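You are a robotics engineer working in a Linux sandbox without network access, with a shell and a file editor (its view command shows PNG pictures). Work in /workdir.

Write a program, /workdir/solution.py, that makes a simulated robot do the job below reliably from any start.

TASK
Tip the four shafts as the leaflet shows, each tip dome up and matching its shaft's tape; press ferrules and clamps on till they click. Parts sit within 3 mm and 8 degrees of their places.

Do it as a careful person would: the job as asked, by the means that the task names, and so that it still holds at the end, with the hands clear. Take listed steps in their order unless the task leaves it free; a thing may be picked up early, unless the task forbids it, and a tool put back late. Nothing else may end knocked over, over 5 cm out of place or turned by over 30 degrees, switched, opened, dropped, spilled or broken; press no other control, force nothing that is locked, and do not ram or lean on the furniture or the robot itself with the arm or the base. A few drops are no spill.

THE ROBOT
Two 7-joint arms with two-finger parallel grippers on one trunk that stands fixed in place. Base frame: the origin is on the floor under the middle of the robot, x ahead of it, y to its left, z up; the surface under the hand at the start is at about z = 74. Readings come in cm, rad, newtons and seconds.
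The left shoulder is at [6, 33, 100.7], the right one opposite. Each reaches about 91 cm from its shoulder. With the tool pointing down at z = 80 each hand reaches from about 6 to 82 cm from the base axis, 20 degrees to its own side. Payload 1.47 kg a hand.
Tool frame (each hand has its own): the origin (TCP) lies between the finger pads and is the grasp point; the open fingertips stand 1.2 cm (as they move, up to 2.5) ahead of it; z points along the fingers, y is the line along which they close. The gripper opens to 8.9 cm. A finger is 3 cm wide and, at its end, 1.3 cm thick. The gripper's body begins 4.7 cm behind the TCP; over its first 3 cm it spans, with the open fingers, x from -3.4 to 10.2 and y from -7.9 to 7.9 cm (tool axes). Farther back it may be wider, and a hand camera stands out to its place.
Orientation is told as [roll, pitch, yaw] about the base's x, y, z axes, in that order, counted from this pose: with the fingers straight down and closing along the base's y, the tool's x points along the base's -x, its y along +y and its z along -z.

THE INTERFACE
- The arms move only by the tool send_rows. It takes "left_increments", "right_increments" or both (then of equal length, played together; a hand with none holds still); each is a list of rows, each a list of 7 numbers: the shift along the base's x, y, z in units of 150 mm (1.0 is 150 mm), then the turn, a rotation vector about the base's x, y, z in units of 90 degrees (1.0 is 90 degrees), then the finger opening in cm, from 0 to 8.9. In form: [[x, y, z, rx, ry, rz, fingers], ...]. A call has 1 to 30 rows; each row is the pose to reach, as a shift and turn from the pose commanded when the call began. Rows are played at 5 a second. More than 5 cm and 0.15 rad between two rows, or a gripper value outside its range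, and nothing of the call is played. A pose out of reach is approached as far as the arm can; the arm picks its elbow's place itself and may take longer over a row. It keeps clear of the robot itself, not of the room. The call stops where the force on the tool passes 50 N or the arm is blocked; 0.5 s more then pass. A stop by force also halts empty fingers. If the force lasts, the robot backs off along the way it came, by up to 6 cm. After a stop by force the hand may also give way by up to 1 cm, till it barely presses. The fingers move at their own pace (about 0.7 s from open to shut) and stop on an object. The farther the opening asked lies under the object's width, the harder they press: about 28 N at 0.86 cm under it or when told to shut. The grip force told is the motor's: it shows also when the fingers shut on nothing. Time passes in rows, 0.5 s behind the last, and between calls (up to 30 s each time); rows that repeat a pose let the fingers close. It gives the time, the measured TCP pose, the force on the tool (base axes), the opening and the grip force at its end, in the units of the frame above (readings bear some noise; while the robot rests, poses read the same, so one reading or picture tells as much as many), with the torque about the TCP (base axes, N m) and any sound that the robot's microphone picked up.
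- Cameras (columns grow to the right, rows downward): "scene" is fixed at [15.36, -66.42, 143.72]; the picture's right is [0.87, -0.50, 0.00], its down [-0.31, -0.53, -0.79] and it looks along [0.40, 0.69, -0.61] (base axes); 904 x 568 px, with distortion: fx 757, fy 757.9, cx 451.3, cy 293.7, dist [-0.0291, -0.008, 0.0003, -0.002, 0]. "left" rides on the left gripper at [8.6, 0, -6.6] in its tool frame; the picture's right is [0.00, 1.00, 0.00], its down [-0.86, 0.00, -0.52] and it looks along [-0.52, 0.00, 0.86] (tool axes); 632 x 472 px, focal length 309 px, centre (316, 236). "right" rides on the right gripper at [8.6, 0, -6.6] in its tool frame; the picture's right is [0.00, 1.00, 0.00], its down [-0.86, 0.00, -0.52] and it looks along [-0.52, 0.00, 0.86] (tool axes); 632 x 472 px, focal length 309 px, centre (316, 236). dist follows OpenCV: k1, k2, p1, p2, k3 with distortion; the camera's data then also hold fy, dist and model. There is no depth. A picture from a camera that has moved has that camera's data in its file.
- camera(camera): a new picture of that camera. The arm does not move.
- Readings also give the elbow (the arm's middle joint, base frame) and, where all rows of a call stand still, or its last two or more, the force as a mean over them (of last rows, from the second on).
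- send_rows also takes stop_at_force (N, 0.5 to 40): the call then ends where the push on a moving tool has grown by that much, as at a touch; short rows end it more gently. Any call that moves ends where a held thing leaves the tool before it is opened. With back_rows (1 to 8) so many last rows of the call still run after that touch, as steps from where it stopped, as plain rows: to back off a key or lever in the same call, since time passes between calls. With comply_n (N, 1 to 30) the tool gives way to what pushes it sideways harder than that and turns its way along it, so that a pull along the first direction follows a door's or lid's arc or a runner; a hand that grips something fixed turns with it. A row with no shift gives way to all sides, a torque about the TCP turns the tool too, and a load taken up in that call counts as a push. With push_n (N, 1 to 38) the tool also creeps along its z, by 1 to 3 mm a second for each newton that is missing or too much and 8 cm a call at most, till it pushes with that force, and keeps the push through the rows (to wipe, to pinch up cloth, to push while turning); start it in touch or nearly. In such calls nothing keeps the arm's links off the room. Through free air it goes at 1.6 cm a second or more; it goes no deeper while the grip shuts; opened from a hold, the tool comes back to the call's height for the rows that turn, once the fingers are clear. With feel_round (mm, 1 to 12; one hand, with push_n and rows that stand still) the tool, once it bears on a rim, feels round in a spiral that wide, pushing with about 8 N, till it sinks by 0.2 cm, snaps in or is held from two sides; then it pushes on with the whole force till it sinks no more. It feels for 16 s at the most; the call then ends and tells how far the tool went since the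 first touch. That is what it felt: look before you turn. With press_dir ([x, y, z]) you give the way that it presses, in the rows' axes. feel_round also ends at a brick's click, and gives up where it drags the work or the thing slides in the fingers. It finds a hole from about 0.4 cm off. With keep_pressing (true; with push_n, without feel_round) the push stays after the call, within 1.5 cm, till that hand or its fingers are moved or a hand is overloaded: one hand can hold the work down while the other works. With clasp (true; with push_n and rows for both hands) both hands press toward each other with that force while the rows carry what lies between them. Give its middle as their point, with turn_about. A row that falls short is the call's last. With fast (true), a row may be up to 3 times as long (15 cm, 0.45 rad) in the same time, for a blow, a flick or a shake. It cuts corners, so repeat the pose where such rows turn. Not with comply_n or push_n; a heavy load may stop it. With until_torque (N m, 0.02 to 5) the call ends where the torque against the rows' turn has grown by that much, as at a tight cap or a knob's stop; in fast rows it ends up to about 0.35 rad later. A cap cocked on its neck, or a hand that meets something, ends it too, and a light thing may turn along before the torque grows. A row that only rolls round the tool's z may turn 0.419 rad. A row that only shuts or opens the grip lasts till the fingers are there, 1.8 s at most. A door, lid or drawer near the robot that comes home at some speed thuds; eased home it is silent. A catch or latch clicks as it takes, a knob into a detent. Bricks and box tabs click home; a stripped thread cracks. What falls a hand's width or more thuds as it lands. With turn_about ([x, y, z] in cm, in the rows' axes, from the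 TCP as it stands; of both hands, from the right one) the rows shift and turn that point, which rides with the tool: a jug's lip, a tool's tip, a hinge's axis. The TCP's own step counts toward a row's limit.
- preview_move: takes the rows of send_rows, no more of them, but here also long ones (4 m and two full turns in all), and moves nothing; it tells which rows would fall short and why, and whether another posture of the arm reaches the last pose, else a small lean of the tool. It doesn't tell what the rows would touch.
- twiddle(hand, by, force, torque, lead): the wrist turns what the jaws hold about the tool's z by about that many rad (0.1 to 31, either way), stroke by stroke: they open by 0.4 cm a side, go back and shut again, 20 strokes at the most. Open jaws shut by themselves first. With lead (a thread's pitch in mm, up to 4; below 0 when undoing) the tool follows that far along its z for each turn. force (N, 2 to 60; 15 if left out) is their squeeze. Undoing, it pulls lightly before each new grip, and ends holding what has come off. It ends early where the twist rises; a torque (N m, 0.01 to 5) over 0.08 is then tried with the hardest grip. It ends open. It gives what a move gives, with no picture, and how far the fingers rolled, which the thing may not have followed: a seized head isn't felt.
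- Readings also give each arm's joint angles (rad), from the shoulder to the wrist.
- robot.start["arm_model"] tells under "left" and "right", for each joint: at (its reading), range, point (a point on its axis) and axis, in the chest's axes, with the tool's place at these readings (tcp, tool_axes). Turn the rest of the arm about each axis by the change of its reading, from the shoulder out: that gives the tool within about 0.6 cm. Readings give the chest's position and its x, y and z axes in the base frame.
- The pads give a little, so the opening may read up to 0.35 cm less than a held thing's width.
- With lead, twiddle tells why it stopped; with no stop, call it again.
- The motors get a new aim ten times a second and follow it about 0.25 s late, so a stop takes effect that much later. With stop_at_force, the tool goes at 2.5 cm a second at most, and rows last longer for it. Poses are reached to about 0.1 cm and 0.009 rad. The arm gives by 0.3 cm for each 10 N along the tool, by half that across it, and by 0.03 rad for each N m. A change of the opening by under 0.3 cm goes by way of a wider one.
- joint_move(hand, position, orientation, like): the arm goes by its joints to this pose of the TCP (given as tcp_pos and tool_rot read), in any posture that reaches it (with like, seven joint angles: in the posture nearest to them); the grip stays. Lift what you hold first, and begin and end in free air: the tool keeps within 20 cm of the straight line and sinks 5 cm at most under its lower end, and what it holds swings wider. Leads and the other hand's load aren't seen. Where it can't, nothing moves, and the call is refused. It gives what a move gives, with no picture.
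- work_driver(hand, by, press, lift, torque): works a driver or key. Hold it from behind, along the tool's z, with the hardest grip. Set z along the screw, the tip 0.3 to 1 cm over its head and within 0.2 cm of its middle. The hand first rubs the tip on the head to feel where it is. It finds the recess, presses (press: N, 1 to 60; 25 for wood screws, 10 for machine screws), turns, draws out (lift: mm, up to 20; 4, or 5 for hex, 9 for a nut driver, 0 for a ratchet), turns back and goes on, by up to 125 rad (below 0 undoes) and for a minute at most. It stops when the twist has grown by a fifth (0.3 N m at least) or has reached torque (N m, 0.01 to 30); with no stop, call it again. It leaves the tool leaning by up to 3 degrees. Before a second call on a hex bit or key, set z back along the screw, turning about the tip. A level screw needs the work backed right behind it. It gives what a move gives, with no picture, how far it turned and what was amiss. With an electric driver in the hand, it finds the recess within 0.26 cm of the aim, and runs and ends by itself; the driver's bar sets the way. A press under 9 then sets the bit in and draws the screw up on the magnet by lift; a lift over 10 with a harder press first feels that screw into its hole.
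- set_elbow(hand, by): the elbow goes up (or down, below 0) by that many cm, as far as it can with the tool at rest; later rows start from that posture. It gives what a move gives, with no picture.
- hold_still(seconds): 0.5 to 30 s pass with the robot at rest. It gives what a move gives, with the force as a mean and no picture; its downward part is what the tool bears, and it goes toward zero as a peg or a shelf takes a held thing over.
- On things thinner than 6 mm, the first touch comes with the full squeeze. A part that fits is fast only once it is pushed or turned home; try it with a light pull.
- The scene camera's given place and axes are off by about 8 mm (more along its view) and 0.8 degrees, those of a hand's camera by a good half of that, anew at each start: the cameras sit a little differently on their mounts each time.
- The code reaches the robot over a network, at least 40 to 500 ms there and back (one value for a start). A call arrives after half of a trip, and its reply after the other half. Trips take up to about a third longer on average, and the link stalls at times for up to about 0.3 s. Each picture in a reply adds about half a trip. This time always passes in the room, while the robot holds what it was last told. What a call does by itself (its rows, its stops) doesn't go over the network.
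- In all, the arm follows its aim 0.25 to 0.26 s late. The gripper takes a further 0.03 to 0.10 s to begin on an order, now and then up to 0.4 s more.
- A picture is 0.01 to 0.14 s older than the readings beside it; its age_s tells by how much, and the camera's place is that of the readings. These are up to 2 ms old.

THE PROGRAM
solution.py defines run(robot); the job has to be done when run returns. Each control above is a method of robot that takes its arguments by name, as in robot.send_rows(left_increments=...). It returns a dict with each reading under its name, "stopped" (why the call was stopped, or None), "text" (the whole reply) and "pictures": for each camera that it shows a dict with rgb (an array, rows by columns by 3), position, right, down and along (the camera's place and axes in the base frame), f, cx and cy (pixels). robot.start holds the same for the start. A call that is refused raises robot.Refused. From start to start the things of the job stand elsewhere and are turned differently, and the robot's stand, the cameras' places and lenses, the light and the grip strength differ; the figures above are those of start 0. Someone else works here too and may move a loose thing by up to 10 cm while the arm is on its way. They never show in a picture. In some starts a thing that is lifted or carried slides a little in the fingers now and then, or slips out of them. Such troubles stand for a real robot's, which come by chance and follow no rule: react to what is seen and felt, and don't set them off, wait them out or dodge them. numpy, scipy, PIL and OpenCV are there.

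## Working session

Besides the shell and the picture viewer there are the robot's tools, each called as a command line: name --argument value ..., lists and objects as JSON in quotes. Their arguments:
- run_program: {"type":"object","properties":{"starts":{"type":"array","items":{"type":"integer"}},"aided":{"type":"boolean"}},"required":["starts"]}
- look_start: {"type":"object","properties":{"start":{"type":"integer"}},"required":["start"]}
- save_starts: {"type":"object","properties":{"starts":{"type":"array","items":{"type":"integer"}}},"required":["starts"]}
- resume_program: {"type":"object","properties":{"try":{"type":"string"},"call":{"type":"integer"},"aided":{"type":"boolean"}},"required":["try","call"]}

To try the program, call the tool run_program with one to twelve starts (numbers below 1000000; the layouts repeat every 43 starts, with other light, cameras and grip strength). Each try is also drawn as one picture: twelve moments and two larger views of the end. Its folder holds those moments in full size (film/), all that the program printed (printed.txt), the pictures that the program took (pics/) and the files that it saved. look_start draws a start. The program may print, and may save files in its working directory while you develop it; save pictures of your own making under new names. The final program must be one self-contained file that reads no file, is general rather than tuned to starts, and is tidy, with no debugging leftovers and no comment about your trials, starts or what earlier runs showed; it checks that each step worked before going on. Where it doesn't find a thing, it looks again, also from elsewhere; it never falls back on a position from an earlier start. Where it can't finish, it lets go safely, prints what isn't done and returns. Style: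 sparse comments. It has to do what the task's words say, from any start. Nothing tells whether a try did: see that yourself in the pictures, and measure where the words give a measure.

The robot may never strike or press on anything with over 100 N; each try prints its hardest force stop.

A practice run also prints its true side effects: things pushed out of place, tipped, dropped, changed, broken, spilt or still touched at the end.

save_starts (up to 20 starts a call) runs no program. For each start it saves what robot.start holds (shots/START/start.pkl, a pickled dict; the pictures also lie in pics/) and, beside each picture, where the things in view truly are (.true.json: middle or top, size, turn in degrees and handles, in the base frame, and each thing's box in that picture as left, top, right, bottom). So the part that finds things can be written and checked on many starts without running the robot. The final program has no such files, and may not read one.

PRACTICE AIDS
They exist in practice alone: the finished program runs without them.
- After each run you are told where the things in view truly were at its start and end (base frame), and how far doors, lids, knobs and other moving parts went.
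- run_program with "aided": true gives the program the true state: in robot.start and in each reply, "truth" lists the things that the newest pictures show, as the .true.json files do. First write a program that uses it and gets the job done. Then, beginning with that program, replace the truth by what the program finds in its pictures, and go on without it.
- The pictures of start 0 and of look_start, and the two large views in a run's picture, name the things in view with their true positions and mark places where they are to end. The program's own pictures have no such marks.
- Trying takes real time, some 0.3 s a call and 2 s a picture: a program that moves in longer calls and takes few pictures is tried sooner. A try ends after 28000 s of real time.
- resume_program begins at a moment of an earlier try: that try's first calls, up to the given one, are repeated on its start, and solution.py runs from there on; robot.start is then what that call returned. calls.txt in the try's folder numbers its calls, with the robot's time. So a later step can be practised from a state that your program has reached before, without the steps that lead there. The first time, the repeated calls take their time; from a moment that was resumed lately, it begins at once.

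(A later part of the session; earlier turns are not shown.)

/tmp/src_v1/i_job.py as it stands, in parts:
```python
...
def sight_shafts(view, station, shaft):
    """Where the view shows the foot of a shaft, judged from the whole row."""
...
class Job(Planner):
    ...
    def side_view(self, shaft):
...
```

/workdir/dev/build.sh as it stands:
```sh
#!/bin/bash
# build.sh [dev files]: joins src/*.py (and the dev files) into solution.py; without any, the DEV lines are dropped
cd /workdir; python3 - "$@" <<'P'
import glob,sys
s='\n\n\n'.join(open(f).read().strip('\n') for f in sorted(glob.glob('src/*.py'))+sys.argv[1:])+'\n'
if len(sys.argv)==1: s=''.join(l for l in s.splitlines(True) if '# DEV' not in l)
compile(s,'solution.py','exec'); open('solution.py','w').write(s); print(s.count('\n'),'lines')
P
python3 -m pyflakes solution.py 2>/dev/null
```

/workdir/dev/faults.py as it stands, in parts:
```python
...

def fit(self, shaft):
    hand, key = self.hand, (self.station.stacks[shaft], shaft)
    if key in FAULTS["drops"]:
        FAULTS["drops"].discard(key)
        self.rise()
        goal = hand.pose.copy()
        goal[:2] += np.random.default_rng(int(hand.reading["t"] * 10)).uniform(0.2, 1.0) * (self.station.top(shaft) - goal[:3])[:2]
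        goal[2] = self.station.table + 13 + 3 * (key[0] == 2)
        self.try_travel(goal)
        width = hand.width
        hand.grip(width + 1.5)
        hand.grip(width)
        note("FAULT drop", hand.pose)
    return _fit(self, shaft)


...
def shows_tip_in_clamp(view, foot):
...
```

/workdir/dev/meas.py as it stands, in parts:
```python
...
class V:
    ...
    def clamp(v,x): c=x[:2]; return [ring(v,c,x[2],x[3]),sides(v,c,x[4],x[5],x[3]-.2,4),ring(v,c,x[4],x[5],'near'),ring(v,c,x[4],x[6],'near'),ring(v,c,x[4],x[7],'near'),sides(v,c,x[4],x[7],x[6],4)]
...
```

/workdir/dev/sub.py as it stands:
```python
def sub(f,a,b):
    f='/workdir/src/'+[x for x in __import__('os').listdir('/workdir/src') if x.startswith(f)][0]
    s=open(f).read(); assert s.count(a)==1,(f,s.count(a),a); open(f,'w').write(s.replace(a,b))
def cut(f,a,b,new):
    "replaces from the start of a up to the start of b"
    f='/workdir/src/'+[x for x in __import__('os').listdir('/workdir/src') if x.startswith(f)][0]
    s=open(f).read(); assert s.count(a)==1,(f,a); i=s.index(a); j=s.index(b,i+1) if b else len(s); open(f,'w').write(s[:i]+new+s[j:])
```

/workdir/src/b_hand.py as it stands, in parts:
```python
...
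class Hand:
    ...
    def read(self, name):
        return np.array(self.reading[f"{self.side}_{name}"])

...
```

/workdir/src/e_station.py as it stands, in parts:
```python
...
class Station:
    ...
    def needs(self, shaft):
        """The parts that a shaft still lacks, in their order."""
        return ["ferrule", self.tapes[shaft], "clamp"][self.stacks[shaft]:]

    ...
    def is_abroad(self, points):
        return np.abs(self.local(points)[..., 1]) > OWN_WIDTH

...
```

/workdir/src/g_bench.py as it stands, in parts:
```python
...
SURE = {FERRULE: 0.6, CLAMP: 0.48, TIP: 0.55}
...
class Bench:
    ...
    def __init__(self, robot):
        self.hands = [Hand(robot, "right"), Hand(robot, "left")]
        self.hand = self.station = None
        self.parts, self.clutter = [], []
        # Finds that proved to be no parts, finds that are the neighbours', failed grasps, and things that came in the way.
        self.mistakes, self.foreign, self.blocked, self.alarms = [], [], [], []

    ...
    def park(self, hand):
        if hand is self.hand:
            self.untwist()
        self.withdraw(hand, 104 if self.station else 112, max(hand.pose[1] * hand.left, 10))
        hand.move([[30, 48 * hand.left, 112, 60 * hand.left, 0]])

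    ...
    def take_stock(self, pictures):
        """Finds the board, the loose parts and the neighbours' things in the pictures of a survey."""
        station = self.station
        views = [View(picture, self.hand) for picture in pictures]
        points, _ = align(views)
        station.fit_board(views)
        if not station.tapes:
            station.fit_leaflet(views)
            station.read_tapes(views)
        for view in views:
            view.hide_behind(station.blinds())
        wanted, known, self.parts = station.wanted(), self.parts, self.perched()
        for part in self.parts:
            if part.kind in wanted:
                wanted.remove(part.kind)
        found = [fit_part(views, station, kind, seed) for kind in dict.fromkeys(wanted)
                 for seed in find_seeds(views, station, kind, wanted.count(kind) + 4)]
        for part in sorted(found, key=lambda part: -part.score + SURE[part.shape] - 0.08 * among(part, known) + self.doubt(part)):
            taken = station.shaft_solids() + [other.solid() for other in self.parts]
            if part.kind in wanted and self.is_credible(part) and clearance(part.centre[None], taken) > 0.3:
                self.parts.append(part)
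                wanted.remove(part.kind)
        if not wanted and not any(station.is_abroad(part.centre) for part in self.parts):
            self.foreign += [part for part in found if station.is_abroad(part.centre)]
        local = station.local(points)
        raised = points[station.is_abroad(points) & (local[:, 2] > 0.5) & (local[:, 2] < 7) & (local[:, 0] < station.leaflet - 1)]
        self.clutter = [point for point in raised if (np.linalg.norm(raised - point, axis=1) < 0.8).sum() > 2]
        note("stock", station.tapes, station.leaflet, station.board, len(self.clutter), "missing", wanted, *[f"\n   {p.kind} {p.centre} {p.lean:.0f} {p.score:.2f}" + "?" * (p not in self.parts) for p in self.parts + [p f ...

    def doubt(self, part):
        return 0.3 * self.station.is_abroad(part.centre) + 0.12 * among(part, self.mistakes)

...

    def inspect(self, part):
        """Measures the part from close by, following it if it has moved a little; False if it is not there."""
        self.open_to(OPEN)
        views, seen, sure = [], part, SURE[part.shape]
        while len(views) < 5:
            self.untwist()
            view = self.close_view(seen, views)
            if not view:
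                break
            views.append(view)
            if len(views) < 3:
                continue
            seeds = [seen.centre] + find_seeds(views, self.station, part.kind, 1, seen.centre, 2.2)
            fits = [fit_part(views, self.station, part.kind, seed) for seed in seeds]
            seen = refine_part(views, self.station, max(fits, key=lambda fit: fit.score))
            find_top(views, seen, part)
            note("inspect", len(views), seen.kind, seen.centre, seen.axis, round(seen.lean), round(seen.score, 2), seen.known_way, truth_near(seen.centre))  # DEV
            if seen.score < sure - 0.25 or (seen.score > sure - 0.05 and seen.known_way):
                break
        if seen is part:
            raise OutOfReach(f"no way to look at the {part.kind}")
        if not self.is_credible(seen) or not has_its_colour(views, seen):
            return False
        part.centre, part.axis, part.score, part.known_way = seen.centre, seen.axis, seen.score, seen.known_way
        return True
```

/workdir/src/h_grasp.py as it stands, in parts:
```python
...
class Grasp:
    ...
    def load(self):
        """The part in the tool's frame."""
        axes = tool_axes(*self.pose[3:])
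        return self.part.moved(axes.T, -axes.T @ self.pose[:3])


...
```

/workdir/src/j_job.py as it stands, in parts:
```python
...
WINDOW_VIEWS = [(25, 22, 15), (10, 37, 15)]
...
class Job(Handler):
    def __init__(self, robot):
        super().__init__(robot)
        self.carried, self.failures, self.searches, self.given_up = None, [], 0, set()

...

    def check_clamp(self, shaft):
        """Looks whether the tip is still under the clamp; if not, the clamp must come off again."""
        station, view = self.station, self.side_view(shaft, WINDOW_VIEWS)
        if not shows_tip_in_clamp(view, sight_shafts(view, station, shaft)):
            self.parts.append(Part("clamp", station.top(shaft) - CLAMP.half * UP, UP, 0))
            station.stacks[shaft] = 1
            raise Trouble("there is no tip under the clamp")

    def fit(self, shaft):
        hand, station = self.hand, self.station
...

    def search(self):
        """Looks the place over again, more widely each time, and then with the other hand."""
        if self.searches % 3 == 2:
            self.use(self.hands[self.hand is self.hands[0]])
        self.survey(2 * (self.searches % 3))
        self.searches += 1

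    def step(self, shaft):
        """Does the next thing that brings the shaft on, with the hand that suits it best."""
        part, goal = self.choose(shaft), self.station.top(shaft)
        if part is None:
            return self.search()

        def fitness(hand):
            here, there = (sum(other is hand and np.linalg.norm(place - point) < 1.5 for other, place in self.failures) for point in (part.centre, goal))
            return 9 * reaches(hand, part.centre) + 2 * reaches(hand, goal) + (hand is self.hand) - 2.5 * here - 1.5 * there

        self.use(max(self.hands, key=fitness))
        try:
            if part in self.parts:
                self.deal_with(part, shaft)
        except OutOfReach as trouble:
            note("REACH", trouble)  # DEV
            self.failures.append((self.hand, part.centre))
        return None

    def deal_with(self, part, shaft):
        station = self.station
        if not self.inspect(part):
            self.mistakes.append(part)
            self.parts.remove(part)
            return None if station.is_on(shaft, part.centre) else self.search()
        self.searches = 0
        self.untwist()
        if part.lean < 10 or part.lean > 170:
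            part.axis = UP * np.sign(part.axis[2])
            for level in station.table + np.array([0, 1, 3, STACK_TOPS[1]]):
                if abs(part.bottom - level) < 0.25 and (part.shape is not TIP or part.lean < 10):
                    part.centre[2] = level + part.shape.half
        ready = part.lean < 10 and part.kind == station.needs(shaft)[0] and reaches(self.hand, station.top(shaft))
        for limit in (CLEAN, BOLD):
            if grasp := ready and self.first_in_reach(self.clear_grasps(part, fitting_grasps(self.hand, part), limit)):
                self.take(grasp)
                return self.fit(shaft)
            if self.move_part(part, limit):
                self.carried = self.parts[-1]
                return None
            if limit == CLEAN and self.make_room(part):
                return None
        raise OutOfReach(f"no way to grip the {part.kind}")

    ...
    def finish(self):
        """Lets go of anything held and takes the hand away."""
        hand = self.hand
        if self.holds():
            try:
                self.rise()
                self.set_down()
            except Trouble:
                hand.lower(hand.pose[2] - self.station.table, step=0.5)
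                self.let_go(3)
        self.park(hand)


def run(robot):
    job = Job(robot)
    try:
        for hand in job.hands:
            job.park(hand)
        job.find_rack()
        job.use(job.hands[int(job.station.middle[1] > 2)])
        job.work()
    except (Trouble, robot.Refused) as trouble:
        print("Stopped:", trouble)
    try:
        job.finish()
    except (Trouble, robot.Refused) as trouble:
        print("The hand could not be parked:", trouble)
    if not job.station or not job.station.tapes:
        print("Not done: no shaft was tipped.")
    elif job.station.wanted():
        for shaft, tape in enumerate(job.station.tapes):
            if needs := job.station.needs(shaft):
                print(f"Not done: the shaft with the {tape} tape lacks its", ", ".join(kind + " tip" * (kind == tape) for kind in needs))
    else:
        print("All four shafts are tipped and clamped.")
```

```bash
cd /workdir; sed -n 16,37p runs/024_start24/log.txt | cut -c1-100; echo; for d in runs/02[2-4]*; do echo $d; awk '/^stock/{n++} n==1 && /^   [a-z]/' $d/log.txt | awk '{k=$1; s=$NF; a[k]=a[k]" "s} END{for(k in a) printf "%s:%s | ",k,a[k]; print ""}'; done
```

```text
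stock ['black', 'green', 'brown', 'blue'] 11.4 [31.26 -5.04 74.   -0.16] 3 missing [] 
   black [31.2  -9.39 75.21] 1 0.78 
   green [29.53  0.5  75.25] 180 0.77 
   blue [35.76 11.09 74.23] 2 0.70 
   clamp [23.48 10.34 76.23] 1 0.60 
   ferrule [31.99 10.05 74.88] 180 0.71 
   ferrule [ 22.29 -10.19  74.9 ] 1 0.71 
   ferrule [ 28.97 -20.77  74.89] 179 0.70 
   clamp [39.78 -2.11 76.64] 46 0.58 
   ferrule [ 38.06 -20.16  74.93] 178 0.68 
   clamp [ 33.2  -19.06  76.24] 0 0.54 
   brown [39.35  8.46 74.23] 1 0.58 
   clamp [ 32.52 -20.23  76.59] 135 0.43 
   ferrule [ 39.1  -23.86  77.76] 102 0.60? 
   ferrule [ 41.19 -23.85  77.63] 91 0.59? 
   ferrule [ 26.87 -24.6   74.75] 83 0.54? 
   black [ 27.81 -25.47  74.93] 88 0.66? 
   clamp [ 22.3  -26.61  76.25] 176 0.56? 
   clamp [39.67 -2.11 76.52] 134 0.58? 
   clamp [ 22.35 -26.67  76.25] 2 0.56? 
   clamp [ 22.37 -26.65  76.31] 3 0.55? 
   green [29.53  0.5  75.25] 179 0.77? 

runs/022_start2
brown: 0.70 | ferrule: 0.75 0.74 0.73 0.73 0.51? 0.60? | clamp: 0.61 0.60 0.58 0.58 0.56? 0.55? | black: 0.67 0.50? 0.51? | blue: 0.66 0.65? 0.63? | green: 0.74 0.74? 0.74? 0.51? | 
runs/022_start7
brown: 0.62 | ferrule: 0.78 0.72 0.72 0.69 0.62? 0.55? 0.64? | clamp: 0.63 0.61 0.60 0.59 0.58? | black: 0.64 0.53? | green: 0.72 0.72? 0.72? 0.54? | blue: 0.82 0.81? 0.81? | 
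runs/023_start1
brown: 0.74 | ferrule: 0.75 0.75 0.72 0.70 0.50? 0.60? | clamp: 0.62 0.60 0.60 0.59 0.60? 0.62? 0.59? | black: 0.60 0.51? 0.53? | blue: 0.73 0.73? 0.73? | green: 0.77 0.77? 0.77? | 
runs/023_start11
brown: 0.60 | ferrule: 0.76 0.75 0.70 0.65 0.63? 0.54? 0.66? | clamp: 0.62 0.60 0.60 0.56 0.62? | black: 0.75 0.51? 0.52? 0.54? | blue: 0.73 0.73? 0.73? | green: 0.79 0.52? 0.79? | 
runs/023_start18
brown: 0.69 | ferrule: 0.69 0.68 0.66 0.66 0.63? 0.51? 0.55? | clamp: 0.58 0.58 0.56 0.56 0.56? 0.58? | black: 0.55 0.52? 0.51? 0.56? | green: 0.69 0.69? | blue: 0.74 0.73? 0.73? | 
runs/023_start23
brown: 0.60 | ferrule: 0.79 0.74 0.74 0.72 0.55? 0.52? 0.67? 0.79? | clamp: 0.61 0.59 0.58 0.58 0.58? 0.57? | black: 0.70 0.60? 0.52? | green: 0.71 0.71? 0.51? | blue: 0.74 0.68? | 
runs/023_start28
brown: 0.57 | ferrule: 0.85 0.75 0.73 0.73 0.85? 0.55? 0.68? 0.54? | clamp: 0.64 0.63 0.61 0.60 0.63? 0.64? 0.59? | black: 0.75 | green: 0.74 0.74? 0.74? | blue: 0.80 | 
runs/023_start5
brown: 0.59 | ferrule: 0.78 0.74 0.72 0.69 0.59? 0.60? | clamp: 0.61 0.60 0.57 0.55 0.53? 0.56? | black: 0.78 0.60? | green: 0.71 0.71? 0.71? 0.52? | blue: 0.73 0.73? | 
runs/024_start10
brown: 0.81 | ferrule: 0.84 0.72 0.71 0.66 0.56? 0.64? 0.52? 0.63? | clamp: 0.59 0.59 0.57 0.57 0.59? 0.57? 0.57? | black: 0.67 0.61? 0.55? 0.51? | green: 0.70 0.70? 0.70? 0.50? | blue: 0.72 0.72? | 
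runs/024_start22
brown: 0.63 | ferrule: 0.74 0.70 0.69 0.67 0.62? | clamp: 0.64 0.62 0.61 0.58 0.64? 0.57? 0.62? | black: 0.84 | green: 0.73 0.73? 0.73? | blue: 0.74 0.74? | 
runs/024_start24
brown: 0.58 | ferrule: 0.71 0.71 0.70 0.68 0.60? 0.59? 0.54? | clamp: 0.60 0.58 0.54 0.43 0.56? 0.58? 0.56? 0.55? | black: 0.78 0.66? | blue: 0.70 0.70? | green: 0.77 0.77? | 
```

View /workdir/shots/24/pics/000_scene.png

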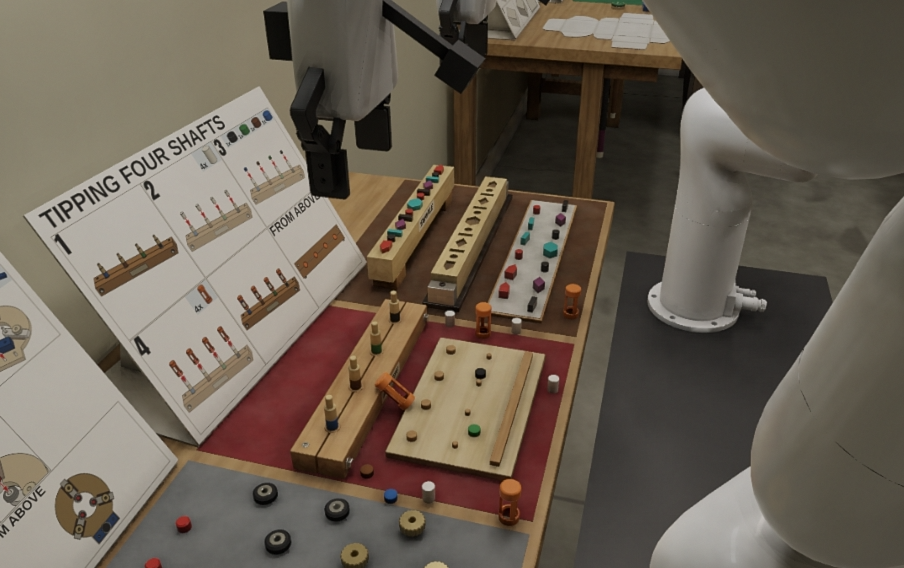

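```bash
cd /workdir; python3 - <<'E'
import json,glob
T={}
for f in glob.glob('/workdir/shots/*/pics/*.true.json'):
    d=json.load(open(f)); d=d['things'] if isinstance(d,dict) else d
    for t in d: T.setdefault(t['name'],t.get('size'))
print(T)
E
cat > /tmp/e.py <<'E'
exec(open('/workdir/dev/sub.py').read())
sub('g_','''        self.parts, self.clutter = [], []
''','''        self.parts, self.clutter, self.searches = [], [], 0
''')
sub('g_','''        if not wanted and not any(station.is_abroad(part.centre) for part in self.parts):
            self.foreign += [part for part in found if station.is_abroad(part.centre)]
''','''        unsure = wanted + [part.kind for part in self.parts if part.score < SURE[part.shape] - 0.03 or station.is_abroad(part.centre)]
        self.foreign += [part for part in found if part.kind not in unsure and station.is_abroad(part.centre)]
''')
sub('g_','return 0.3 * self.station.is_abroad(part.centre) + 0.12','return 0.3 / (1 + self.searches) * self.station.is_abroad(part.centre) + 0.12')
sub('g_','def inspect(self, part):','def inspect(self, part, first=True):')
sub('g_','''        part.centre, part.axis, part.score, part.known_way = seen.centre, seen.axis, seen.score, seen.known_way
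        return True
''','''        aimed_badly = seen.score < sure and np.linalg.norm(seen.centre - part.centre) > 1.5
        part.centre, part.axis, part.score, part.known_way = seen.centre, seen.axis, seen.score, seen.known_way and not aimed_badly
        return self.inspect(part, False) if first and aimed_badly else True
''')
sub('j_','self.carried, self.failures, self.searches, self.given_up = None, [], 0, set()','self.carried, self.failures, self.given_up, self.tipless = None, [], set(), set()')
cut('j_','    def check_clamp(','    def fit(self','''    def check_clamp(self, shaft):
        """Looks whether the tip is still under the clamp. The clamp stays on in any case, as it would take the ferrule along."""
        for attitudes in (WINDOW_VIEWS, WINDOW_VIEWS[::-1]):
            view = self.side_view(shaft, attitudes)
            if shows_tip_in_clamp(view, sight_shafts(view, self.station, shaft)):
                return
        self.tipless.add(shaft)

''')
sub('j_','''    def search(self):
        """Looks the place over again, more widely each time, and then with the other hand."""
''','''    def search(self, kind):
        """Looks the place over again, more widely each time, and then with the other hand."""
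        if self.searches == 4:
            self.foreign = [part for part in self.foreign if part.kind != kind]
''')
sub('j_','''            return self.search()

        def fitness''','''            return self.search(self.station.needs(shaft)[0])

        def fitness''')
sub('j_','else self.search()','else self.search(part.kind)')
cut('j_','    if not job.station or not job.station.tapes:',None,'''    lacks = job.lacks()
    print("Not done: " + "; ".join(lacks) if lacks else "All four shafts are tipped and clamped.")
''')
sub('j_','''        self.park(hand)


def run''','''        self.park(hand)

    def lacks(self):
        """What is not done, in words."""
        if not self.station or not self.station.tapes:
            return ["no shaft was tipped"]
        return [f"the shaft with the {tape} tape lacks its " + ", ".join("tip" if kind == tape else kind for kind in needs)
                for shaft, tape in enumerate(self.station.tapes) if (needs := self.station.needs(shaft) + [tape] * (shaft in self.tipless))]


def run''')
E
python3 /tmp/e.py; dev/build.sh dev/dev.py; for s in 10 22; do echo "#### $s"; awk '/FAULT window/{exit} 1' runs/024_start$s/log.txt | grep -v "\[pic\|^   [a-z]\|  shafts\|  intruder\|  colour\|top votes\|^aim\|  load\|rows" | awk '/FAULT drop/{n=9} n>0{print; n--}' | sed "s/\['black', 'green', 'brown', 'blue'\]//" | cut -c1-140; done
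```

```text
{'blue cue tip': [1.4, 1.4, 0.8], 'brown cue tip': [1.4, 1.4, 0.8], 'green cue tip': [1.4, 1.4, 0.8], 'black cue tip': [1.4, 1.4, 0.8], 'white ferrule': [1.3, 1.3, 1.9], 'orange tip clamp': [2.1, 2.1, 4.6], 'brass thumb nut': [2.6, 2.6, 1.5], 'tip parts board': [21.6, 14.0, 1.7], 'red arrow inlay': [2.6, 1.4, 1.3], 'black bar inlay': [0.8, 2.2, 1.3], 'purple diamond inlay': [2.8, 1.8, 1.3], 'black rubber wheel': [2.5, 2.5, 1.0], 'plywood rest frame': [17.6, 19.6, 4.1], 'black dot inlay': [1.2, 1.2, 1.3], 'roller rest leaflet': [42.0, 19.3, 26.5], 'red axle cap': [1.4, 1.4, 1.1], 'finished inlay sample': [33.0, 3.8, 6.8], 'tipping leaflet': [42.0, 19.3, 26.5], 'pocketed maple blank': [37.0, 5.4, 4.8]}
1944 lines
#### 10
FAULT drop [ 48.05  -3.06  87.   -90.     0.  ]
TROUBLE the part slipped out
===== 0 1 327.2
stock  11.4 [36.3   0.   74.   -0.05] 0 missing [] 
inspect 3 ferrule [49.68 -4.8  81.43] [ 0.04  1.   -0.05] 93 0.35 True <white [49.3, -10.5, 80.8] 0>
inspect 4 ferrule [49.66 -4.81 81.43] [ 0.04  1.   -0.04] 92 0.35 True <white [49.3, -10.5, 80.8] 0>
inspect 5 ferrule [49.6  -4.84 81.41] [ 0.07  1.   -0.02] 91 0.33 True <white [49.3, -10.5, 80.8] 0>
===== 0 1 428.5
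inspect 3 ferrule [26.57  8.53 74.85] [-0.01  0.01  1.  ] 1 0.6 True <white [26.5, 8.5, 74.9] 0>
FAULT drop [ 43.76  -7.92  87.   180.     0.  ]
TROUBLE the part slipped out
===== 1 0 1259.4
untwist 10 [-2.   -0.67  2.66  1.49  0.33  1.06 -2.55]
stock  11.4 [34.19 -0.11 74.   -0.32] 0 missing [] 
inspect 3 black [ 49.14 -10.47  81.38] [ 0.01 -0.04 -1.  ] 178 0.47 True <white [49.3, -10.5, 80.8] 0>
inspect 4 black [ 49.15 -10.48  81.4 ] [ 0.01 -0.04 -1.  ] 178 0.46 True <white [49.3, -10.5, 80.8] 0>
inspect 5 black [ 49.17 -10.49  81.4 ] [ 0.   -0.03 -1.  ] 178 0.45 True <white [49.3, -10.5, 80.8] 0>
===== 1 0 1374.1
FAULT drop [ 45.14  -3.15  87.   100.     0.  ]
TROUBLE the part slipped out
===== 1 3 2122.8
stock  11.4 [34.17 -0.12 74.   -0.32] 8 missing [] 
inspect 3 blue [49.15 10.38 81.31] [ 0.03 -0.02 -1.  ] 178 0.48 True <white [49.3, 10.5, 80.8] 0>
inspect 4 blue [49.16 10.4  81.29] [ 0.02 -0.02 -1.  ] 178 0.48 True <white [49.3, 10.5, 80.8] 0>
inspect 5 blue [49.14 10.41 81.28] [ 0.01 -0.03 -1.  ] 178 0.47 True <white [49.3, 10.5, 80.8] 0>
===== 1 3 2227.3
stock  11.4 [34.15 -0.06 74.   -0.34] 4 missing [] 
#### 22
FAULT drop [39.   10.19 87.   80.    0.  ]
TROUBLE the part slipped out
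===== 0 1 319.8
stock  11.4 [36.24 10.11 74.    0.13] 0 missing [] 
inspect 3 ferrule [48.75  6.37 80.67] [-0.57 -0.61 -0.55] 123 0.31 True <white [49.3, -0.5, 80.8] 0>
===== 0 1 393.4
untwist 10 [-0.79 -0.23  1.26  2.5   0.41  1.09  0.17]
inspect 3 ferrule [32.88 16.29 75.88] [-0.01 -0.03  1.  ] 2 0.55 True <white [32.9, 16.1, 75.9] 0>
inspect 4 ferrule [32.93 16.25 75.9 ] [-0.01 -0.01  1.  ] 1 0.54 True <white [32.9, 16.1, 75.9] 0>
FAULT drop [ 40.07   4.29  87.   190.     0.  ]
TROUBLE the part slipped out
===== 1 0 708.8
stock  11.4 [36.23 10.02 74.    0.1 ] 0 missing [] 
inspect 3 black [49.28 -0.45 81.4 ] [ 0.02 -0.02 -1.  ] 178 0.46 True <white [49.3, -0.5, 80.8] 0>
inspect 4 black [49.3  -0.43 81.4 ] [ 0.01 -0.02 -1.  ] 178 0.46 True <white [49.3, -0.5, 80.8] 0>
inspect 5 black [49.29 -0.45 81.41] [ 0.01 -0.03 -1.  ] 178 0.45 True <white [49.3, -0.5, 80.8] 0>
===== 1 0 800.6
stock  11.4 [36.21 10.03 74.    0.09] 6 missing [] 
FAULT drop [ 44.1   15.63  87.   130.     0.  ]
TROUBLE the part slipped out
===== 1 3 1312.9
stock  11.4 [36.2  10.04 74.    0.15] 7 missing [] 
inspect 3 blue [49.38 20.64 81.39] [ 0.01  0.01 -1.  ] 179 0.46 True <white [49.3, 20.5, 80.8] 0>
inspect 4 blue [49.35 20.64 81.38] [-0.01 -0.01 -1.  ] 179 0.46 True <white [49.3, 20.5, 80.8] 0>
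inspect 5 blue [49.34 20.59 81.42] [ 0.01 -0.01 -1.  ] 179 0.46 True <white [49.3, 20.5, 80.8] 0>
===== 1 3 1405.5
stock  11.4 [36.26 10.08 74.    0.12] 0 missing [] 
```

run_program --starts '[24,0,13,17,20,26,14,15]' --aided true

```text
start 24: the program ran to its end; ended at 1233 s after 788 calls; force stops 0; side effects: none; picture: runs/025_start24/film.png
truly, at the start (base frame, cm): blue cue tip middle [35.7, 11.1, 74.4], turned -153.0 degrees; brown cue tip middle [39.3, 8.5, 74.4], turned -42.0 degrees; green cue tip middle [29.5, 0.5, 75.4], turned -143.0 degrees; black cue tip middle [31.2, -9.4, 75.4], turned 45.0 degrees; white ferrule middle [31.9, 10.1, 74.9], turned 43.0 degrees; orange tip clamp middle [23.4, 10.3, 76.3], turned 154.0 degrees; white ferrule middle [22.3, -10.2, 74.9], turned -8.0 degrees; orange tip clamp middle [33.2, -19.1, 76.3], turned -40.0 degrees; white ferrule middle [29.0, -20.8, 74.9], turned 144.0 degrees; orange tip clamp middle [22.4, -26.6, 76.3], turned 156.0 degrees; white ferrule middle [38.1, -20.2, 74.9], turned -3.0 degrees; orange tip clamp middle [39.7, -2.1, 76.7], turned 43.0 degrees; red arrow inlay middle [32.3, -28.5, 75.3], turned -86.0 degrees; red arrow inlay middle [32.3, -33.7, 75.3], turned -101.0 degrees; black bar inlay middle [27.8, -25.9, 75.3], turned -6.0 degrees; purple diamond inlay middle [27.8, -31.1, 75.3], turned 96.0 degrees
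truly, at the end (base frame, cm): orange tip clamp middle [44.3, 5.5, 81.3], turned 22.0 degrees; black dot inlay middle [27.8, -46.7, 75.3], turned 87.0 degrees; teal bar inlay middle [32.3, -49.3, 75.3], turned 3.0 degrees; teal bar inlay middle [32.3, -44.1, 75.3], turned -10.0 degrees; purple diamond inlay middle [27.8, -51.9, 75.3], turned 100.0 degrees; teal lozenge inlay middle [27.8, -41.5, 75.3], turned -82.0 degrees; red dot inlay middle [32.3, -54.5, 75.3], turned 82.0 degrees; pocketed maple blank middle [40.3, -41.5, 76.4], turned -90.0 degrees; red dot inlay middle [32.3, -38.9, 75.3], turned 91.0 degrees; black bar inlay middle [27.8, -57.1, 75.3], turned -1.0 degrees; felt-topped inlay board middle [30.1, -41.5, 74.3], turned -90.0 degrees; black dot inlay middle [27.8, -36.3, 75.3], turned 86.0 degrees; red arrow inlay middle [32.3, -33.7, 75.3], turned -101.0 degrees; finished inlay sample middle [49.8, -41.5, 77.4], turned -90.0 degrees; black bar inlay middle [27.8, -25.9, 75.3], turned -6.0 degrees
All four shafts are tipped and clamped.

start 0: the simulator could not run this start; take another

start 13: the program ran to its end; ended at 1460 s after 872 calls; force stops 0; side effects: none; picture: runs/025_start13/film.png
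truly, at the start (base frame, cm): blue cue tip middle [44.8, 7.2, 75.4], turned 32.0 degrees; brown cue tip middle [52.5, 0.2, 75.4], turned 107.0 degrees; green cue tip middle [52.2, 3.7, 75.4], turned 107.0 degrees; black cue tip middle [54.0, 7.1, 75.4], turned 0.0 degrees; white ferrule middle [41.4, 6.3, 74.9], turned 119.0 degrees; orange tip clamp middle [52.7, 14.1, 76.3], turned 96.0 degrees; white ferrule middle [69.6, 8.1, 74.9], turned -56.0 degrees; orange tip clamp middle [50.3, -5.3, 77.3], turned -31.0 degrees; white ferrule middle [68.6, 4.0, 74.9], turned 149.0 degrees; orange tip clamp middle [51.3, -15.1, 76.3], turned -50.0 degrees; white ferrule middle [48.1, -12.5, 74.6], turned -180.0 degrees; orange tip clamp middle [57.4, 14.5, 76.3], turned 112.0 degrees; black bar inlay middle [47.8, -20.9, 75.3], turned -6.0 degrees; purple diamond inlay middle [47.8, -26.1, 75.3], turned 96.0 degrees; red arrow inlay middle [52.3, -23.5, 75.3], turned -86.0 degrees; brass thumb nut middle [48.3, 24.5, 74.7], turned -90.0 degrees
truly, at the end (base frame, cm): blue cue tip middle [64.3, 10.4, 82.1], turned -147.0 degrees; green cue tip middle [64.3, -3.5, 82.1], turned -132.0 degrees; black cue tip middle [64.3, -10.5, 82.1], turned -19.0 degrees; white ferrule middle [64.3, -10.5, 80.8], turned -50.0 degrees; orange tip clamp middle [64.3, 10.5, 81.3], turned -83.0 degrees; white ferrule middle [64.3, 10.5, 80.8], turned 125.0 degrees; orange tip clamp middle [64.3, -3.5, 81.3], turned 148.0 degrees; white ferrule middle [64.3, 3.5, 80.8], turned -112.0 degrees; orange tip clamp middle [64.3, -10.5, 81.3], turned 51.0 degrees; white ferrule middle [64.3, -3.5, 80.8], turned 17.0 degrees; orange tip clamp middle [64.3, 3.5, 81.3], turned -88.0 degrees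; purple diamond inlay middle [47.8, -46.9, 75.3], turned 100.0 degrees; black bar inlay middle [47.8, -52.1, 75.3], turned -1.0 degrees; black dot inlay middle [47.8, -41.7, 75.3], turned 87.0 degrees; teal lozenge inlay middle [47.8, -36.5, 75.3], turned -82.0 degrees; red dot inlay middle [52.3, -49.5, 75.3], turned 82.0 degrees
Going on after trouble: a move was stopped: out of reach
All four shafts are tipped and clamped.

start 17: the program ran to its end; ended at 1172 s after 712 calls; force stops 0; side effects: none; picture: runs/025_start17/film.png
truly, at the start (base frame, cm): blue cue tip middle [54.8, 3.4, 75.4], turned 30.0 degrees; brown cue tip middle [44.0, 22.0, 74.4], turned -118.0 degrees; green cue tip middle [54.7, 18.0, 76.1], turned 118.0 degrees; black cue tip middle [40.7, 4.0, 74.4], turned 12.0 degrees; white ferrule middle [48.3, 8.9, 75.9], turned -12.0 degrees; orange tip clamp middle [54.1, 25.2, 76.3], turned -172.0 degrees; white ferrule middle [60.5, -3.1, 74.9], turned -19.0 degrees; orange tip clamp middle [48.6, -2.8, 76.3], turned -43.0 degrees; white ferrule middle [43.8, -3.9, 74.9], turned 177.0 degrees; orange tip clamp middle [56.9, -5.0, 76.3], turned -12.0 degrees; white ferrule middle [43.5, 7.7, 75.9], turned 129.0 degrees; orange tip clamp middle [59.2, 10.3, 76.3], turned 157.0 degrees; purple diamond inlay middle [47.8, -16.1, 75.3], turned 96.0 degrees; black bar inlay middle [47.8, -10.9, 75.3], turned -6.0 degrees; black dot inlay middle [47.8, -21.3, 75.3], turned 86.0 degrees; red arrow inlay middle [52.3, -13.5, 75.3], turned -86.0 degrees
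truly, at the end (base frame, cm): blue cue tip middle [64.3, 20.5, 82.1], turned -54.0 degrees; brown cue tip middle [64.3, 13.5, 82.1], turned 147.0 degrees; green cue tip middle [64.3, 6.5, 82.1], turned -80.0 degrees; white ferrule middle [64.3, 6.5, 80.8], turned 178.0 degrees; orange tip clamp middle [64.3, 13.5, 81.3], turned 8.0 degrees; orange tip clamp middle [64.3, 20.5, 81.3], turned 137.0 degrees; white ferrule middle [64.3, 20.5, 80.8], turned 107.0 degrees; white ferrule middle [64.3, 13.5, 80.8], turned -61.0 degrees; orange tip clamp middle [64.3, 6.5, 81.3], turned -22.0 degrees; black bar inlay middle [47.8, -42.1, 75.3], turned -1.0 degrees; purple diamond inlay middle [47.8, -36.9, 75.3], turned 100.0 degrees; red dot inlay middle [52.3, -39.5, 75.3], turned 82.0 degrees; black dot inlay middle [47.8, -31.7, 75.3], turned 87.0 degrees; teal bar inlay middle [52.3, -34.3, 75.3], turned 3.0 degrees
All four shafts are tipped and clamped.

start 20: the program ran to its end; ended at 1420 s after 686 calls; force stops 0; side effects: none; picture: runs/025_start20/film.png
truly, at the start (base frame, cm): blue cue tip middle [23.2, 10.3, 74.4], turned -94.0 degrees; brown cue tip middle [26.2, 13.4, 74.4], turned 130.0 degrees; green cue tip middle [36.1, -0.9, 75.4], turned 3.0 degrees; black cue tip middle [36.8, -10.4, 75.4], turned -169.0 degrees; white ferrule middle [21.3, -3.0, 74.9], turned 50.0 degrees; orange tip clamp middle [30.0, 10.2, 77.3], turned -164.0 degrees; white ferrule middle [34.8, -4.0, 75.9], turned 165.0 degrees; orange tip clamp middle [24.4, -7.1, 77.3], turned 39.0 degrees; white ferrule middle [26.8, -14.5, 74.9], turned -138.0 degrees; orange tip clamp middle [35.3, 13.9, 76.3], turned 85.0 degrees; white ferrule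 middle [30.6, -12.4, 74.6], turned -180.0 degrees; orange tip clamp middle [39.3, -14.1, 76.3], turned 41.0 degrees; brass thumb nut middle [36.3, 24.5, 74.7], turned -90.0 degrees; red arrow inlay middle [32.3, -23.5, 75.3], turned -86.0 degrees; black rubber wheel middle [44.3, 24.5, 74.5], turned -90.0 degrees; black rubber wheel middle [40.3, 19.3, 74.5], turned -90.0 degrees
truly, at the end (base frame, cm): blue cue tip middle [44.3, 10.5, 82.1], turned 105.0 degrees; brown cue tip middle [44.3, 3.5, 82.1], turned -144.0 degrees; green cue tip middle [44.3, -3.5, 82.1], turned 94.0 degrees; black cue tip middle [44.3, -10.5, 82.1], turned -102.0 degrees; white ferrule middle [44.3, 3.5, 80.8], turned -120.0 degrees; orange tip clamp middle [44.3, -3.5, 81.3], turned 16.0 degrees; white ferrule middle [44.3, -10.5, 80.8], turned -66.0 degrees; orange tip clamp middle [44.3, 10.5, 81.3], turned -131.0 degrees; white ferrule middle [44.3, -3.5, 80.8], turned -69.0 degrees; orange tip clamp middle [44.3, 3.5, 81.3], turned -85.0 degrees; white ferrule middle [44.3, 10.5, 80.8], turned -142.0 degrees; orange tip clamp middle [44.3, -10.5, 81.3], turned -139.0 degrees; purple diamond inlay middle [27.8, -46.9, 75.3], turned 100.0 degrees; red dot inlay middle [32.3, -49.5, 75.3], turned 82.0 degrees; teal bar inlay middle [32.3, -44.3, 75.3], turned 3.0 degrees; black bar inlay middle [27.8, -52.1, 75.3], turned -1.0 degrees
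All four shafts are tipped and clamped.

start 26: the program ran to its end; ended at 991 s after 623 calls; force stops 0; side effects: none; picture: runs/025_start26/film.png
truly, at the start (base frame, cm): blue cue tip middle [29.6, -15.2, 74.4], turned 28.0 degrees; brown cue tip middle [37.6, 9.4, 75.4], turned -5.0 degrees; green cue tip middle [34.9, -1.9, 75.4], turned -103.0 degrees; black cue tip middle [21.6, 5.9, 74.4], turned 108.0 degrees; white ferrule middle [35.9, -12.8, 74.9], turned 173.0 degrees; orange tip clamp middle [32.4, 12.6, 76.3], turned -72.0 degrees; white ferrule middle [28.4, 14.5, 74.9], turned -13.0 degrees; orange tip clamp middle [21.3, -8.5, 76.3], turned 124.0 degrees; white ferrule middle [21.3, 0.5, 74.9], turned -159.0 degrees; orange tip clamp middle [30.6, 8.0, 77.3], turned -150.0 degrees; white ferrule middle [39.3, -13.1, 74.9], turned 83.0 degrees; orange tip clamp middle [39.8, -3.7, 76.7], turned 151.0 degrees; roller rest leaflet middle [69.3, 38.5, 87.3], turned -90.0 degrees; red axle cap middle [54.3, 30.3, 74.5], turned -90.0 degrees; red axle cap middle [54.3, 35.5, 74.5], turned -90.0 degrees; red axle cap middle [54.3, 25.1, 74.5], turned -90.0 degrees
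truly, at the end (base frame, cm): purple diamond inlay middle [27.8, -46.9, 75.3], turned 100.0 degrees; red dot inlay middle [32.3, -49.5, 75.3], turned 82.0 degrees; teal bar inlay middle [32.3, -44.3, 75.3], turned 3.0 degrees; black bar inlay middle [27.8, -52.1, 75.3], turned -1.0 degrees; black dot inlay middle [27.8, -41.7, 75.3], turned 87.0 degrees; teal bar inlay middle [32.3, -39.1, 75.3], turned -10.0 degrees; teal lozenge inlay middle [27.8, -36.5, 75.3], turned -82.0 degrees; slotted wheel arm middle [27.9, 53.2, 75.4], turned -95.0 degrees; slotted wheel arm middle [33.3, 53.2, 75.4], turned -91.0 degrees; pocketed maple blank middle [40.3, -36.5, 76.4], turned -90.0 degrees; red dot inlay middle [32.3, -33.9, 75.3], turned 91.0 degrees; felt-topped inlay board middle [30.1, -36.5, 74.3], turned -90.0 degrees; slotted wheel arm middle [38.8, 53.2, 75.4], turned -87.0 degrees; plywood rest frame middle [40.3, 37.7, 76.0], turned -90.0 degrees; finished inlay sample middle [49.8, -36.5, 77.4], turned -90.0 degrees; blue foot block middle [48.3, 52.3, 75.0], turned -87.0 degrees
All four shafts are tipped and clamped.

start 14: the program ran to its end; ended at 1331 s after 747 calls; force stops 0; side effects: none; picture: runs/025_start14/film.png
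truly, at the start (base frame, cm): blue cue tip middle [28.0, -13.9, 74.7], turned 87.0 degrees; brown cue tip middle [41.1, 7.5, 74.4], turned 44.0 degrees; green cue tip middle [27.7, -18.8, 74.4], turned 116.0 degrees; black cue tip middle [34.2, 7.8, 74.4], turned 122.0 degrees; white ferrule middle [53.6, -11.3, 74.9], turned -61.0 degrees; orange tip clamp middle [34.9, 2.3, 77.3], turned -103.0 degrees; white ferrule middle [38.1, 9.7, 74.9], turned -172.0 degrees; orange tip clamp middle [45.0, -9.9, 76.3], turned -133.0 degrees; white ferrule middle [39.0, 2.5, 75.9], turned -149.0 degrees; orange tip clamp middle [39.6, -5.3, 77.3], turned 158.0 degrees; white ferrule middle [26.0, 11.1, 74.9], turned -86.0 degrees; orange tip clamp middle [43.9, 10.0, 76.3], turned -171.0 degrees; brass thumb nut middle [41.3, 19.5, 74.7], turned -90.0 degrees; black rubber wheel middle [45.3, 14.3, 74.5], turned -90.0 degrees; brass thumb nut middle [37.3, 14.3, 74.7], turned -90.0 degrees; black rubber wheel middle [49.3, 19.5, 74.5], turned -90.0 degrees
truly, at the end (base frame, cm): blue cue tip middle [49.3, 5.5, 82.1], turned 15.0 degrees; brown cue tip middle [49.3, -1.5, 82.1], turned 20.0 degrees; green cue tip middle [49.3, -8.5, 82.1], turned -148.0 degrees; black cue tip middle [49.3, -15.5, 82.1], turned -148.0 degrees; white ferrule middle [49.3, -15.5, 80.8], turned -60.0 degrees; orange tip clamp middle [49.3, 5.5, 81.3], turned 77.0 degrees; white ferrule middle [49.3, -1.5, 80.8], turned -92.0 degrees; orange tip clamp middle [49.3, -15.5, 81.3], turned 48.0 degrees; white ferrule middle [49.3, -8.5, 80.8], turned 12.0 degrees; orange tip clamp middle [49.3, -8.5, 81.3], turned -25.0 degrees; white ferrule middle [49.3, 5.5, 80.8], turned 7.0 degrees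; orange tip clamp middle [49.3, -1.5, 81.3], turned 10.0 degrees; black dot inlay middle [32.8, -46.7, 75.3], turned 87.0 degrees; purple diamond inlay middle [32.8, -51.9, 75.3], turned 100.0 degrees; teal lozenge inlay middle [32.8, -41.5, 75.3], turned -82.0 degrees; teal bar inlay middle [37.3, -49.3, 75.3], turned 3.0 degrees
All four shafts are tipped and clamped.

start 15: the program ran to its end; ended at 1131 s after 666 calls; force stops 0; side effects: none; picture: runs/025_start15/film.png
truly, at the start (base frame, cm): blue cue tip middle [40.7, 2.3, 76.1], turned 55.0 degrees; brown cue tip middle [36.8, 1.4, 75.4], turned -107.0 degrees; green cue tip middle [36.5, -2.2, 75.7], turned 23.0 degrees; black cue tip middle [26.7, 4.8, 74.4], turned 86.0 degrees; white ferrule middle [39.4, -6.7, 74.9], turned -14.0 degrees; orange tip clamp middle [55.7, 4.3, 76.3], turned 58.0 degrees; white ferrule middle [27.9, -10.0, 74.9], turned -17.0 degrees; orange tip clamp middle [28.2, 19.0, 76.3], turned -165.0 degrees; white ferrule middle [33.2, 5.3, 75.9], turned -132.0 degrees; orange tip clamp middle [44.6, 3.5, 76.3], turned 79.0 degrees; white ferrule middle [34.2, -10.4, 74.9], turned 119.0 degrees; orange tip clamp middle [44.5, -2.6, 76.3], turned -141.0 degrees; red arrow inlay middle [37.3, -18.5, 75.3], turned -86.0 degrees; black bar inlay middle [32.8, -15.9, 75.3], turned -6.0 degrees; red arrow inlay middle [37.3, -23.7, 75.3], turned -101.0 degrees; purple diamond inlay middle [32.8, -21.1, 75.3], turned 96.0 degrees
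truly, at the end (base frame, cm): blue cue tip middle [49.3, 15.5, 82.1], turned 10.0 degrees; brown cue tip middle [49.3, 8.5, 82.1], turned 145.0 degrees; green cue tip middle [49.3, 1.5, 82.1], turned 55.0 degrees; white ferrule middle [49.3, -5.5, 80.8], turned -14.0 degrees; orange tip clamp middle [49.3, 8.5, 81.3], turned 68.0 degrees; white ferrule middle [49.3, 15.5, 80.8], turned -116.0 degrees; orange tip clamp middle [49.3, 15.5, 81.3], turned -165.0 degrees; white ferrule middle [49.3, 1.5, 80.8], turned 143.0 degrees; orange tip clamp middle [49.3, 1.5, 81.3], turned -101.0 degrees; white ferrule middle [49.3, 8.5, 80.8], turned 29.0 degrees; orange tip clamp middle [49.3, -5.5, 81.3], turned 39.0 degrees; black bar inlay middle [32.8, -47.1, 75.3], turned -1.0 degrees; purple diamond inlay middle [32.8, -41.9, 75.3], turned 100.0 degrees; red dot inlay middle [37.3, -44.5, 75.3], turned 82.0 degrees; teal bar inlay middle [37.3, -39.3, 75.3], turned 3.0 degrees; black dot inlay middle [32.8, -36.7, 75.3], turned 87.0 degrees
Going on after trouble: the part is not where it was
All four shafts are tipped and clamped.
```

```bash
cd /workdir; python3 dev/report.py 025
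```

```text
# 025_start0 pics 280 {'stock': 6, 'ready': 2, 'untwist': 3, 'preview': 2, 'plan move': 9, 'make room': 17, 'slide': 1} ['black', 'green', 'brown', 'blue'] 
   {'blue': ([36.7, 16.2, 74.4], 0), 'brown': ([49.3, -1.9, 74.4], 0), 'green': ([50.3, 9.9, 74.4], 0), 'black': ([54.3, -10.6, 82.1], 0)}
    0 3 477.6 TROUBLE a move was stopped: stopped in row 18 (right hand): the held thing left the tool; the commanded pose is now the measured one
    0 3 629.4 REACH no way to grip the ferrule
    0 3 728.7 REACH no way to grip the ferrule
    0 3 800.5 REACH no way to grip the ferrule
    0 3 830.0 REACH no way to grip the ferrule
    0 3 865.1 REACH no way to grip the ferrule
    0 3 895.6 REACH no way to grip the ferrule
    0 3 932.8 REACH no way to grip the ferrule
    0 3 962.3 REACH no way to grip the ferrule
    0 3 1003.3 REACH no way to grip the ferrule
    0 3 1030.1 REACH no way to grip the ferrule
    0 3 1065.4 REACH no way to grip the ferrule
    0 3 1090.5 REACH no way to grip the ferrule
    0 3 1121.9 REACH no way to grip the ferrule
    0 3 1149.2 REACH no way to grip the ferrule
    0 3 1179.0 REACH no way to grip the ferrule
    0 3 1202.1 REACH no way to grip the ferrule
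    0 3 1238.9 REACH no way to grip the ferrule
    0 3 1265.7 REACH no way to grip the ferrule
    0 3 1298.3 REACH no way to grip the ferrule
    0 3 1329.8 REACH no way to grip the ferrule
    0 3 1364.5 REACH no way to grip the ferrule
    0 3 1391.9 REACH no way to grip the ferrule
    0 3 1426.4 REACH no way to grip the ferrule
    0 3 1457.9 REACH no way to grip the ferrule
    0 3 1493.6 REACH no way to grip the ferrule
    0 3 1524.4 REACH no way to grip the ferrule
   domes ['1.03/0']
   clamps [] intruder 0.0
   Going on after trouble: a move was stopped: stopped in row 18 (right hand): the held thing left the tool; the commanded pose is now the measured one
# 025_start13 pics 172 {'stock': 3, 'ready': 2, 'untwist': 3, 'preview': 20, 'plan move': 4, 'make room': 0, 'slide': 0} ['black', 'green', 'brown', 'blue'] 
   {'blue': ([64.3, 10.4, 82.1], 0), 'brown': ([64.3, 3.4, 82.1], 0), 'green': ([64.3, -3.5, 82.1], 0), 'black': ([64.3, -10.5, 82.1], 0)}
    0 0 55.9 REACH no way to look at the ferrule
    0 0 94.0 REACH no way to look at the ferrule
    1 0 739.9 TROUBLE a move was stopped: out of reach
   domes ['0.84/0', '1.31/0', '0.9/0', '0.93/0']
   clamps ['f1.6', 'e3.58', 'f1.6', 'e3.85', 'f1.6', 'e3.5', 'f0.17', 'p1.47', 'e3.49'] intruder 0.0
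   All four shafts are tipped and clamped.
# 025_start14 pics 147 {'stock': 1, 'ready': 1, 'untwist': 2, 'preview': 0, 'plan move': 4, 'make room': 1, 'slide': 0} ['black', 'green', 'brown', 'blue'] 
   {'blue': ([49.3, 5.5, 82.1], 0), 'brown': ([49.3, -1.5, 82.1], 0), 'green': ([49.3, -8.5, 82.1], 0), 'black': ([49.3, -15.5, 82.1], 0)}
   domes ['0.76/0', '1.43/0', '1.29/0', '1.1/0']
   clamps ['f1.6', 'e3.55', 'f0.23', 'p0.92', 'f1.55', 'f1.6', 'e3.54', 'f0.23', 'p2.3', 'e3.47'] intruder 0.0
   All four shafts are tipped and clamped.
# 025_start15 pics 139 {'stock': 2, 'ready': 1, 'untwist': 1, 'preview': 0, 'plan move': 1, 'make room': 0, 'slide': 0} ['black', 'green', 'brown', 'blue'] 
   {'blue': ([49.3, 15.5, 82.1], 0), 'brown': ([49.3, 8.5, 82.1], 0), 'green': ([49.3, 1.5, 82.1], 0), 'black': ([49.3, -5.5, 82.1], 0)}
    0 1 161.0 TROUBLE the part is not where it was
   domes ['0.76/0', '0.89/0', '1.0/0', '0.79/0']
   clamps ['f0.17', 'p2.09', 'e3.45', 'f0.46', 'p1.69', 'e3.49', 'f0.21', 'p2.31', 'e3.68', 'f1.6', 'e3.59'] intruder 0.0
   All four shafts are tipped and clamped.
# 025_start17 pics 142 {'stock': 2, 'ready': 2, 'untwist': 2, 'preview': 0, 'plan move': 2, 'make room': 0, 'slide': 0} ['black', 'green', 'brown', 'blue'] 
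   {'blue': ([64.3, 20.5, 82.1], 0), 'brown': ([64.3, 13.5, 82.1], 0), 'green': ([64.3, 6.5, 82.1], 0), 'black': ([64.4, -0.5, 82.1], 0)}
   domes ['1.53/0', '1.4/0', '0.69/0', '1.17/0']
   clamps ['f1.05', 'p2.76', 'e3.42', 'f1.6', 'e3.61', 'f1.6', 'e3.41', 'f1.6', 'e3.5'] intruder 0.01
   All four shafts are tipped and clamped.
# 025_start20 pics 139 {'stock': 1, 'ready': 1, 'untwist': 1, 'preview': 0, 'plan move': 2, 'make room': 0, 'slide': 0} ['black', 'green', 'brown', 'blue'] 
   {'blue': ([44.3, 10.5, 82.1], 0), 'brown': ([44.3, 3.5, 82.1], 0), 'green': ([44.3, -3.5, 82.1], 0), 'black': ([44.3, -10.5, 82.1], 0)}
   domes ['1.1/0', '0.75/0', '1.3/0', '0.7/0']
   clamps ['f1.6', 'e3.55', 'f0.31', 'p2.55', 'e3.55', 'f0.28', 'p2.3', 'e3.43', 'f0.39', 'p2.27', 'e3.49'] intruder 0.0
   All four shafts are tipped and clamped.
# 025_start24 pics 160 {'stock': 4, 'ready': 2, 'untwist': 3, 'preview': 41, 'plan move': 2, 'make room': 0, 'slide': 0} ['black', 'green', 'brown', 'blue'] 
   {'blue': ([44.3, 5.5, 82.1], 0), 'brown': ([44.3, -1.5, 82.1], 0), 'green': ([44.3, -8.5, 82.1], 0), 'black': ([44.3, -15.5, 82.1], 0)}
    2 3 908.1 stock ['black', 'green', 'brown', 'blue'] 11.4 [31.01 -5.06 74.   -0.22] 0 missing ['clamp'] 
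    2 3 943.6 stock ['black', 'green', 'brown', 'blue'] 11.4 [31.03 -5.05 74.   -0.25] 0 missing ['clamp'] 
    2 3 1037.5 REACH no way to look at the clamp
    2 3 1055.9 REACH no way to look at the clamp
    2 3 1058.6 REACH no way to look at the clamp
    2 3 1061.3 REACH no way to look at the clamp
   domes ['1.04/0', '1.23/0', '1.59/0', '0.87/0']
   clamps ['f0.11', 'p0.87', 'f1.56', 'f0.22', 'p2.05', 'e3.47', 'f1.6', 'e3.49', 'f1.6', 'e3.5'] intruder 0.0
   All four shafts are tipped and clamped.
# 025_start26 pics 126 {'stock': 1, 'ready': 1, 'untwist': 1, 'preview': 0, 'plan move': 1, 'make room': 0, 'slide': 0} ['black', 'green', 'brown', 'blue'] 
   {'blue': ([44.3, 10.4, 82.1], 0), 'brown': ([44.3, 3.4, 82.1], 0), 'green': ([44.3, -3.6, 82.1], 0), 'black': ([44.3, -10.5, 82.1], 0)}
   domes ['1.54/0', '1.24/0', '1.15/0', '1.34/0']
   clamps ['f1.6', 'e3.49', 'f1.6', 'e3.5', 'f1.6', 'e3.52', 'f0.32', 'p2.33', 'e3.42'] intruder 0.0
   All four shafts are tipped and clamped.
```

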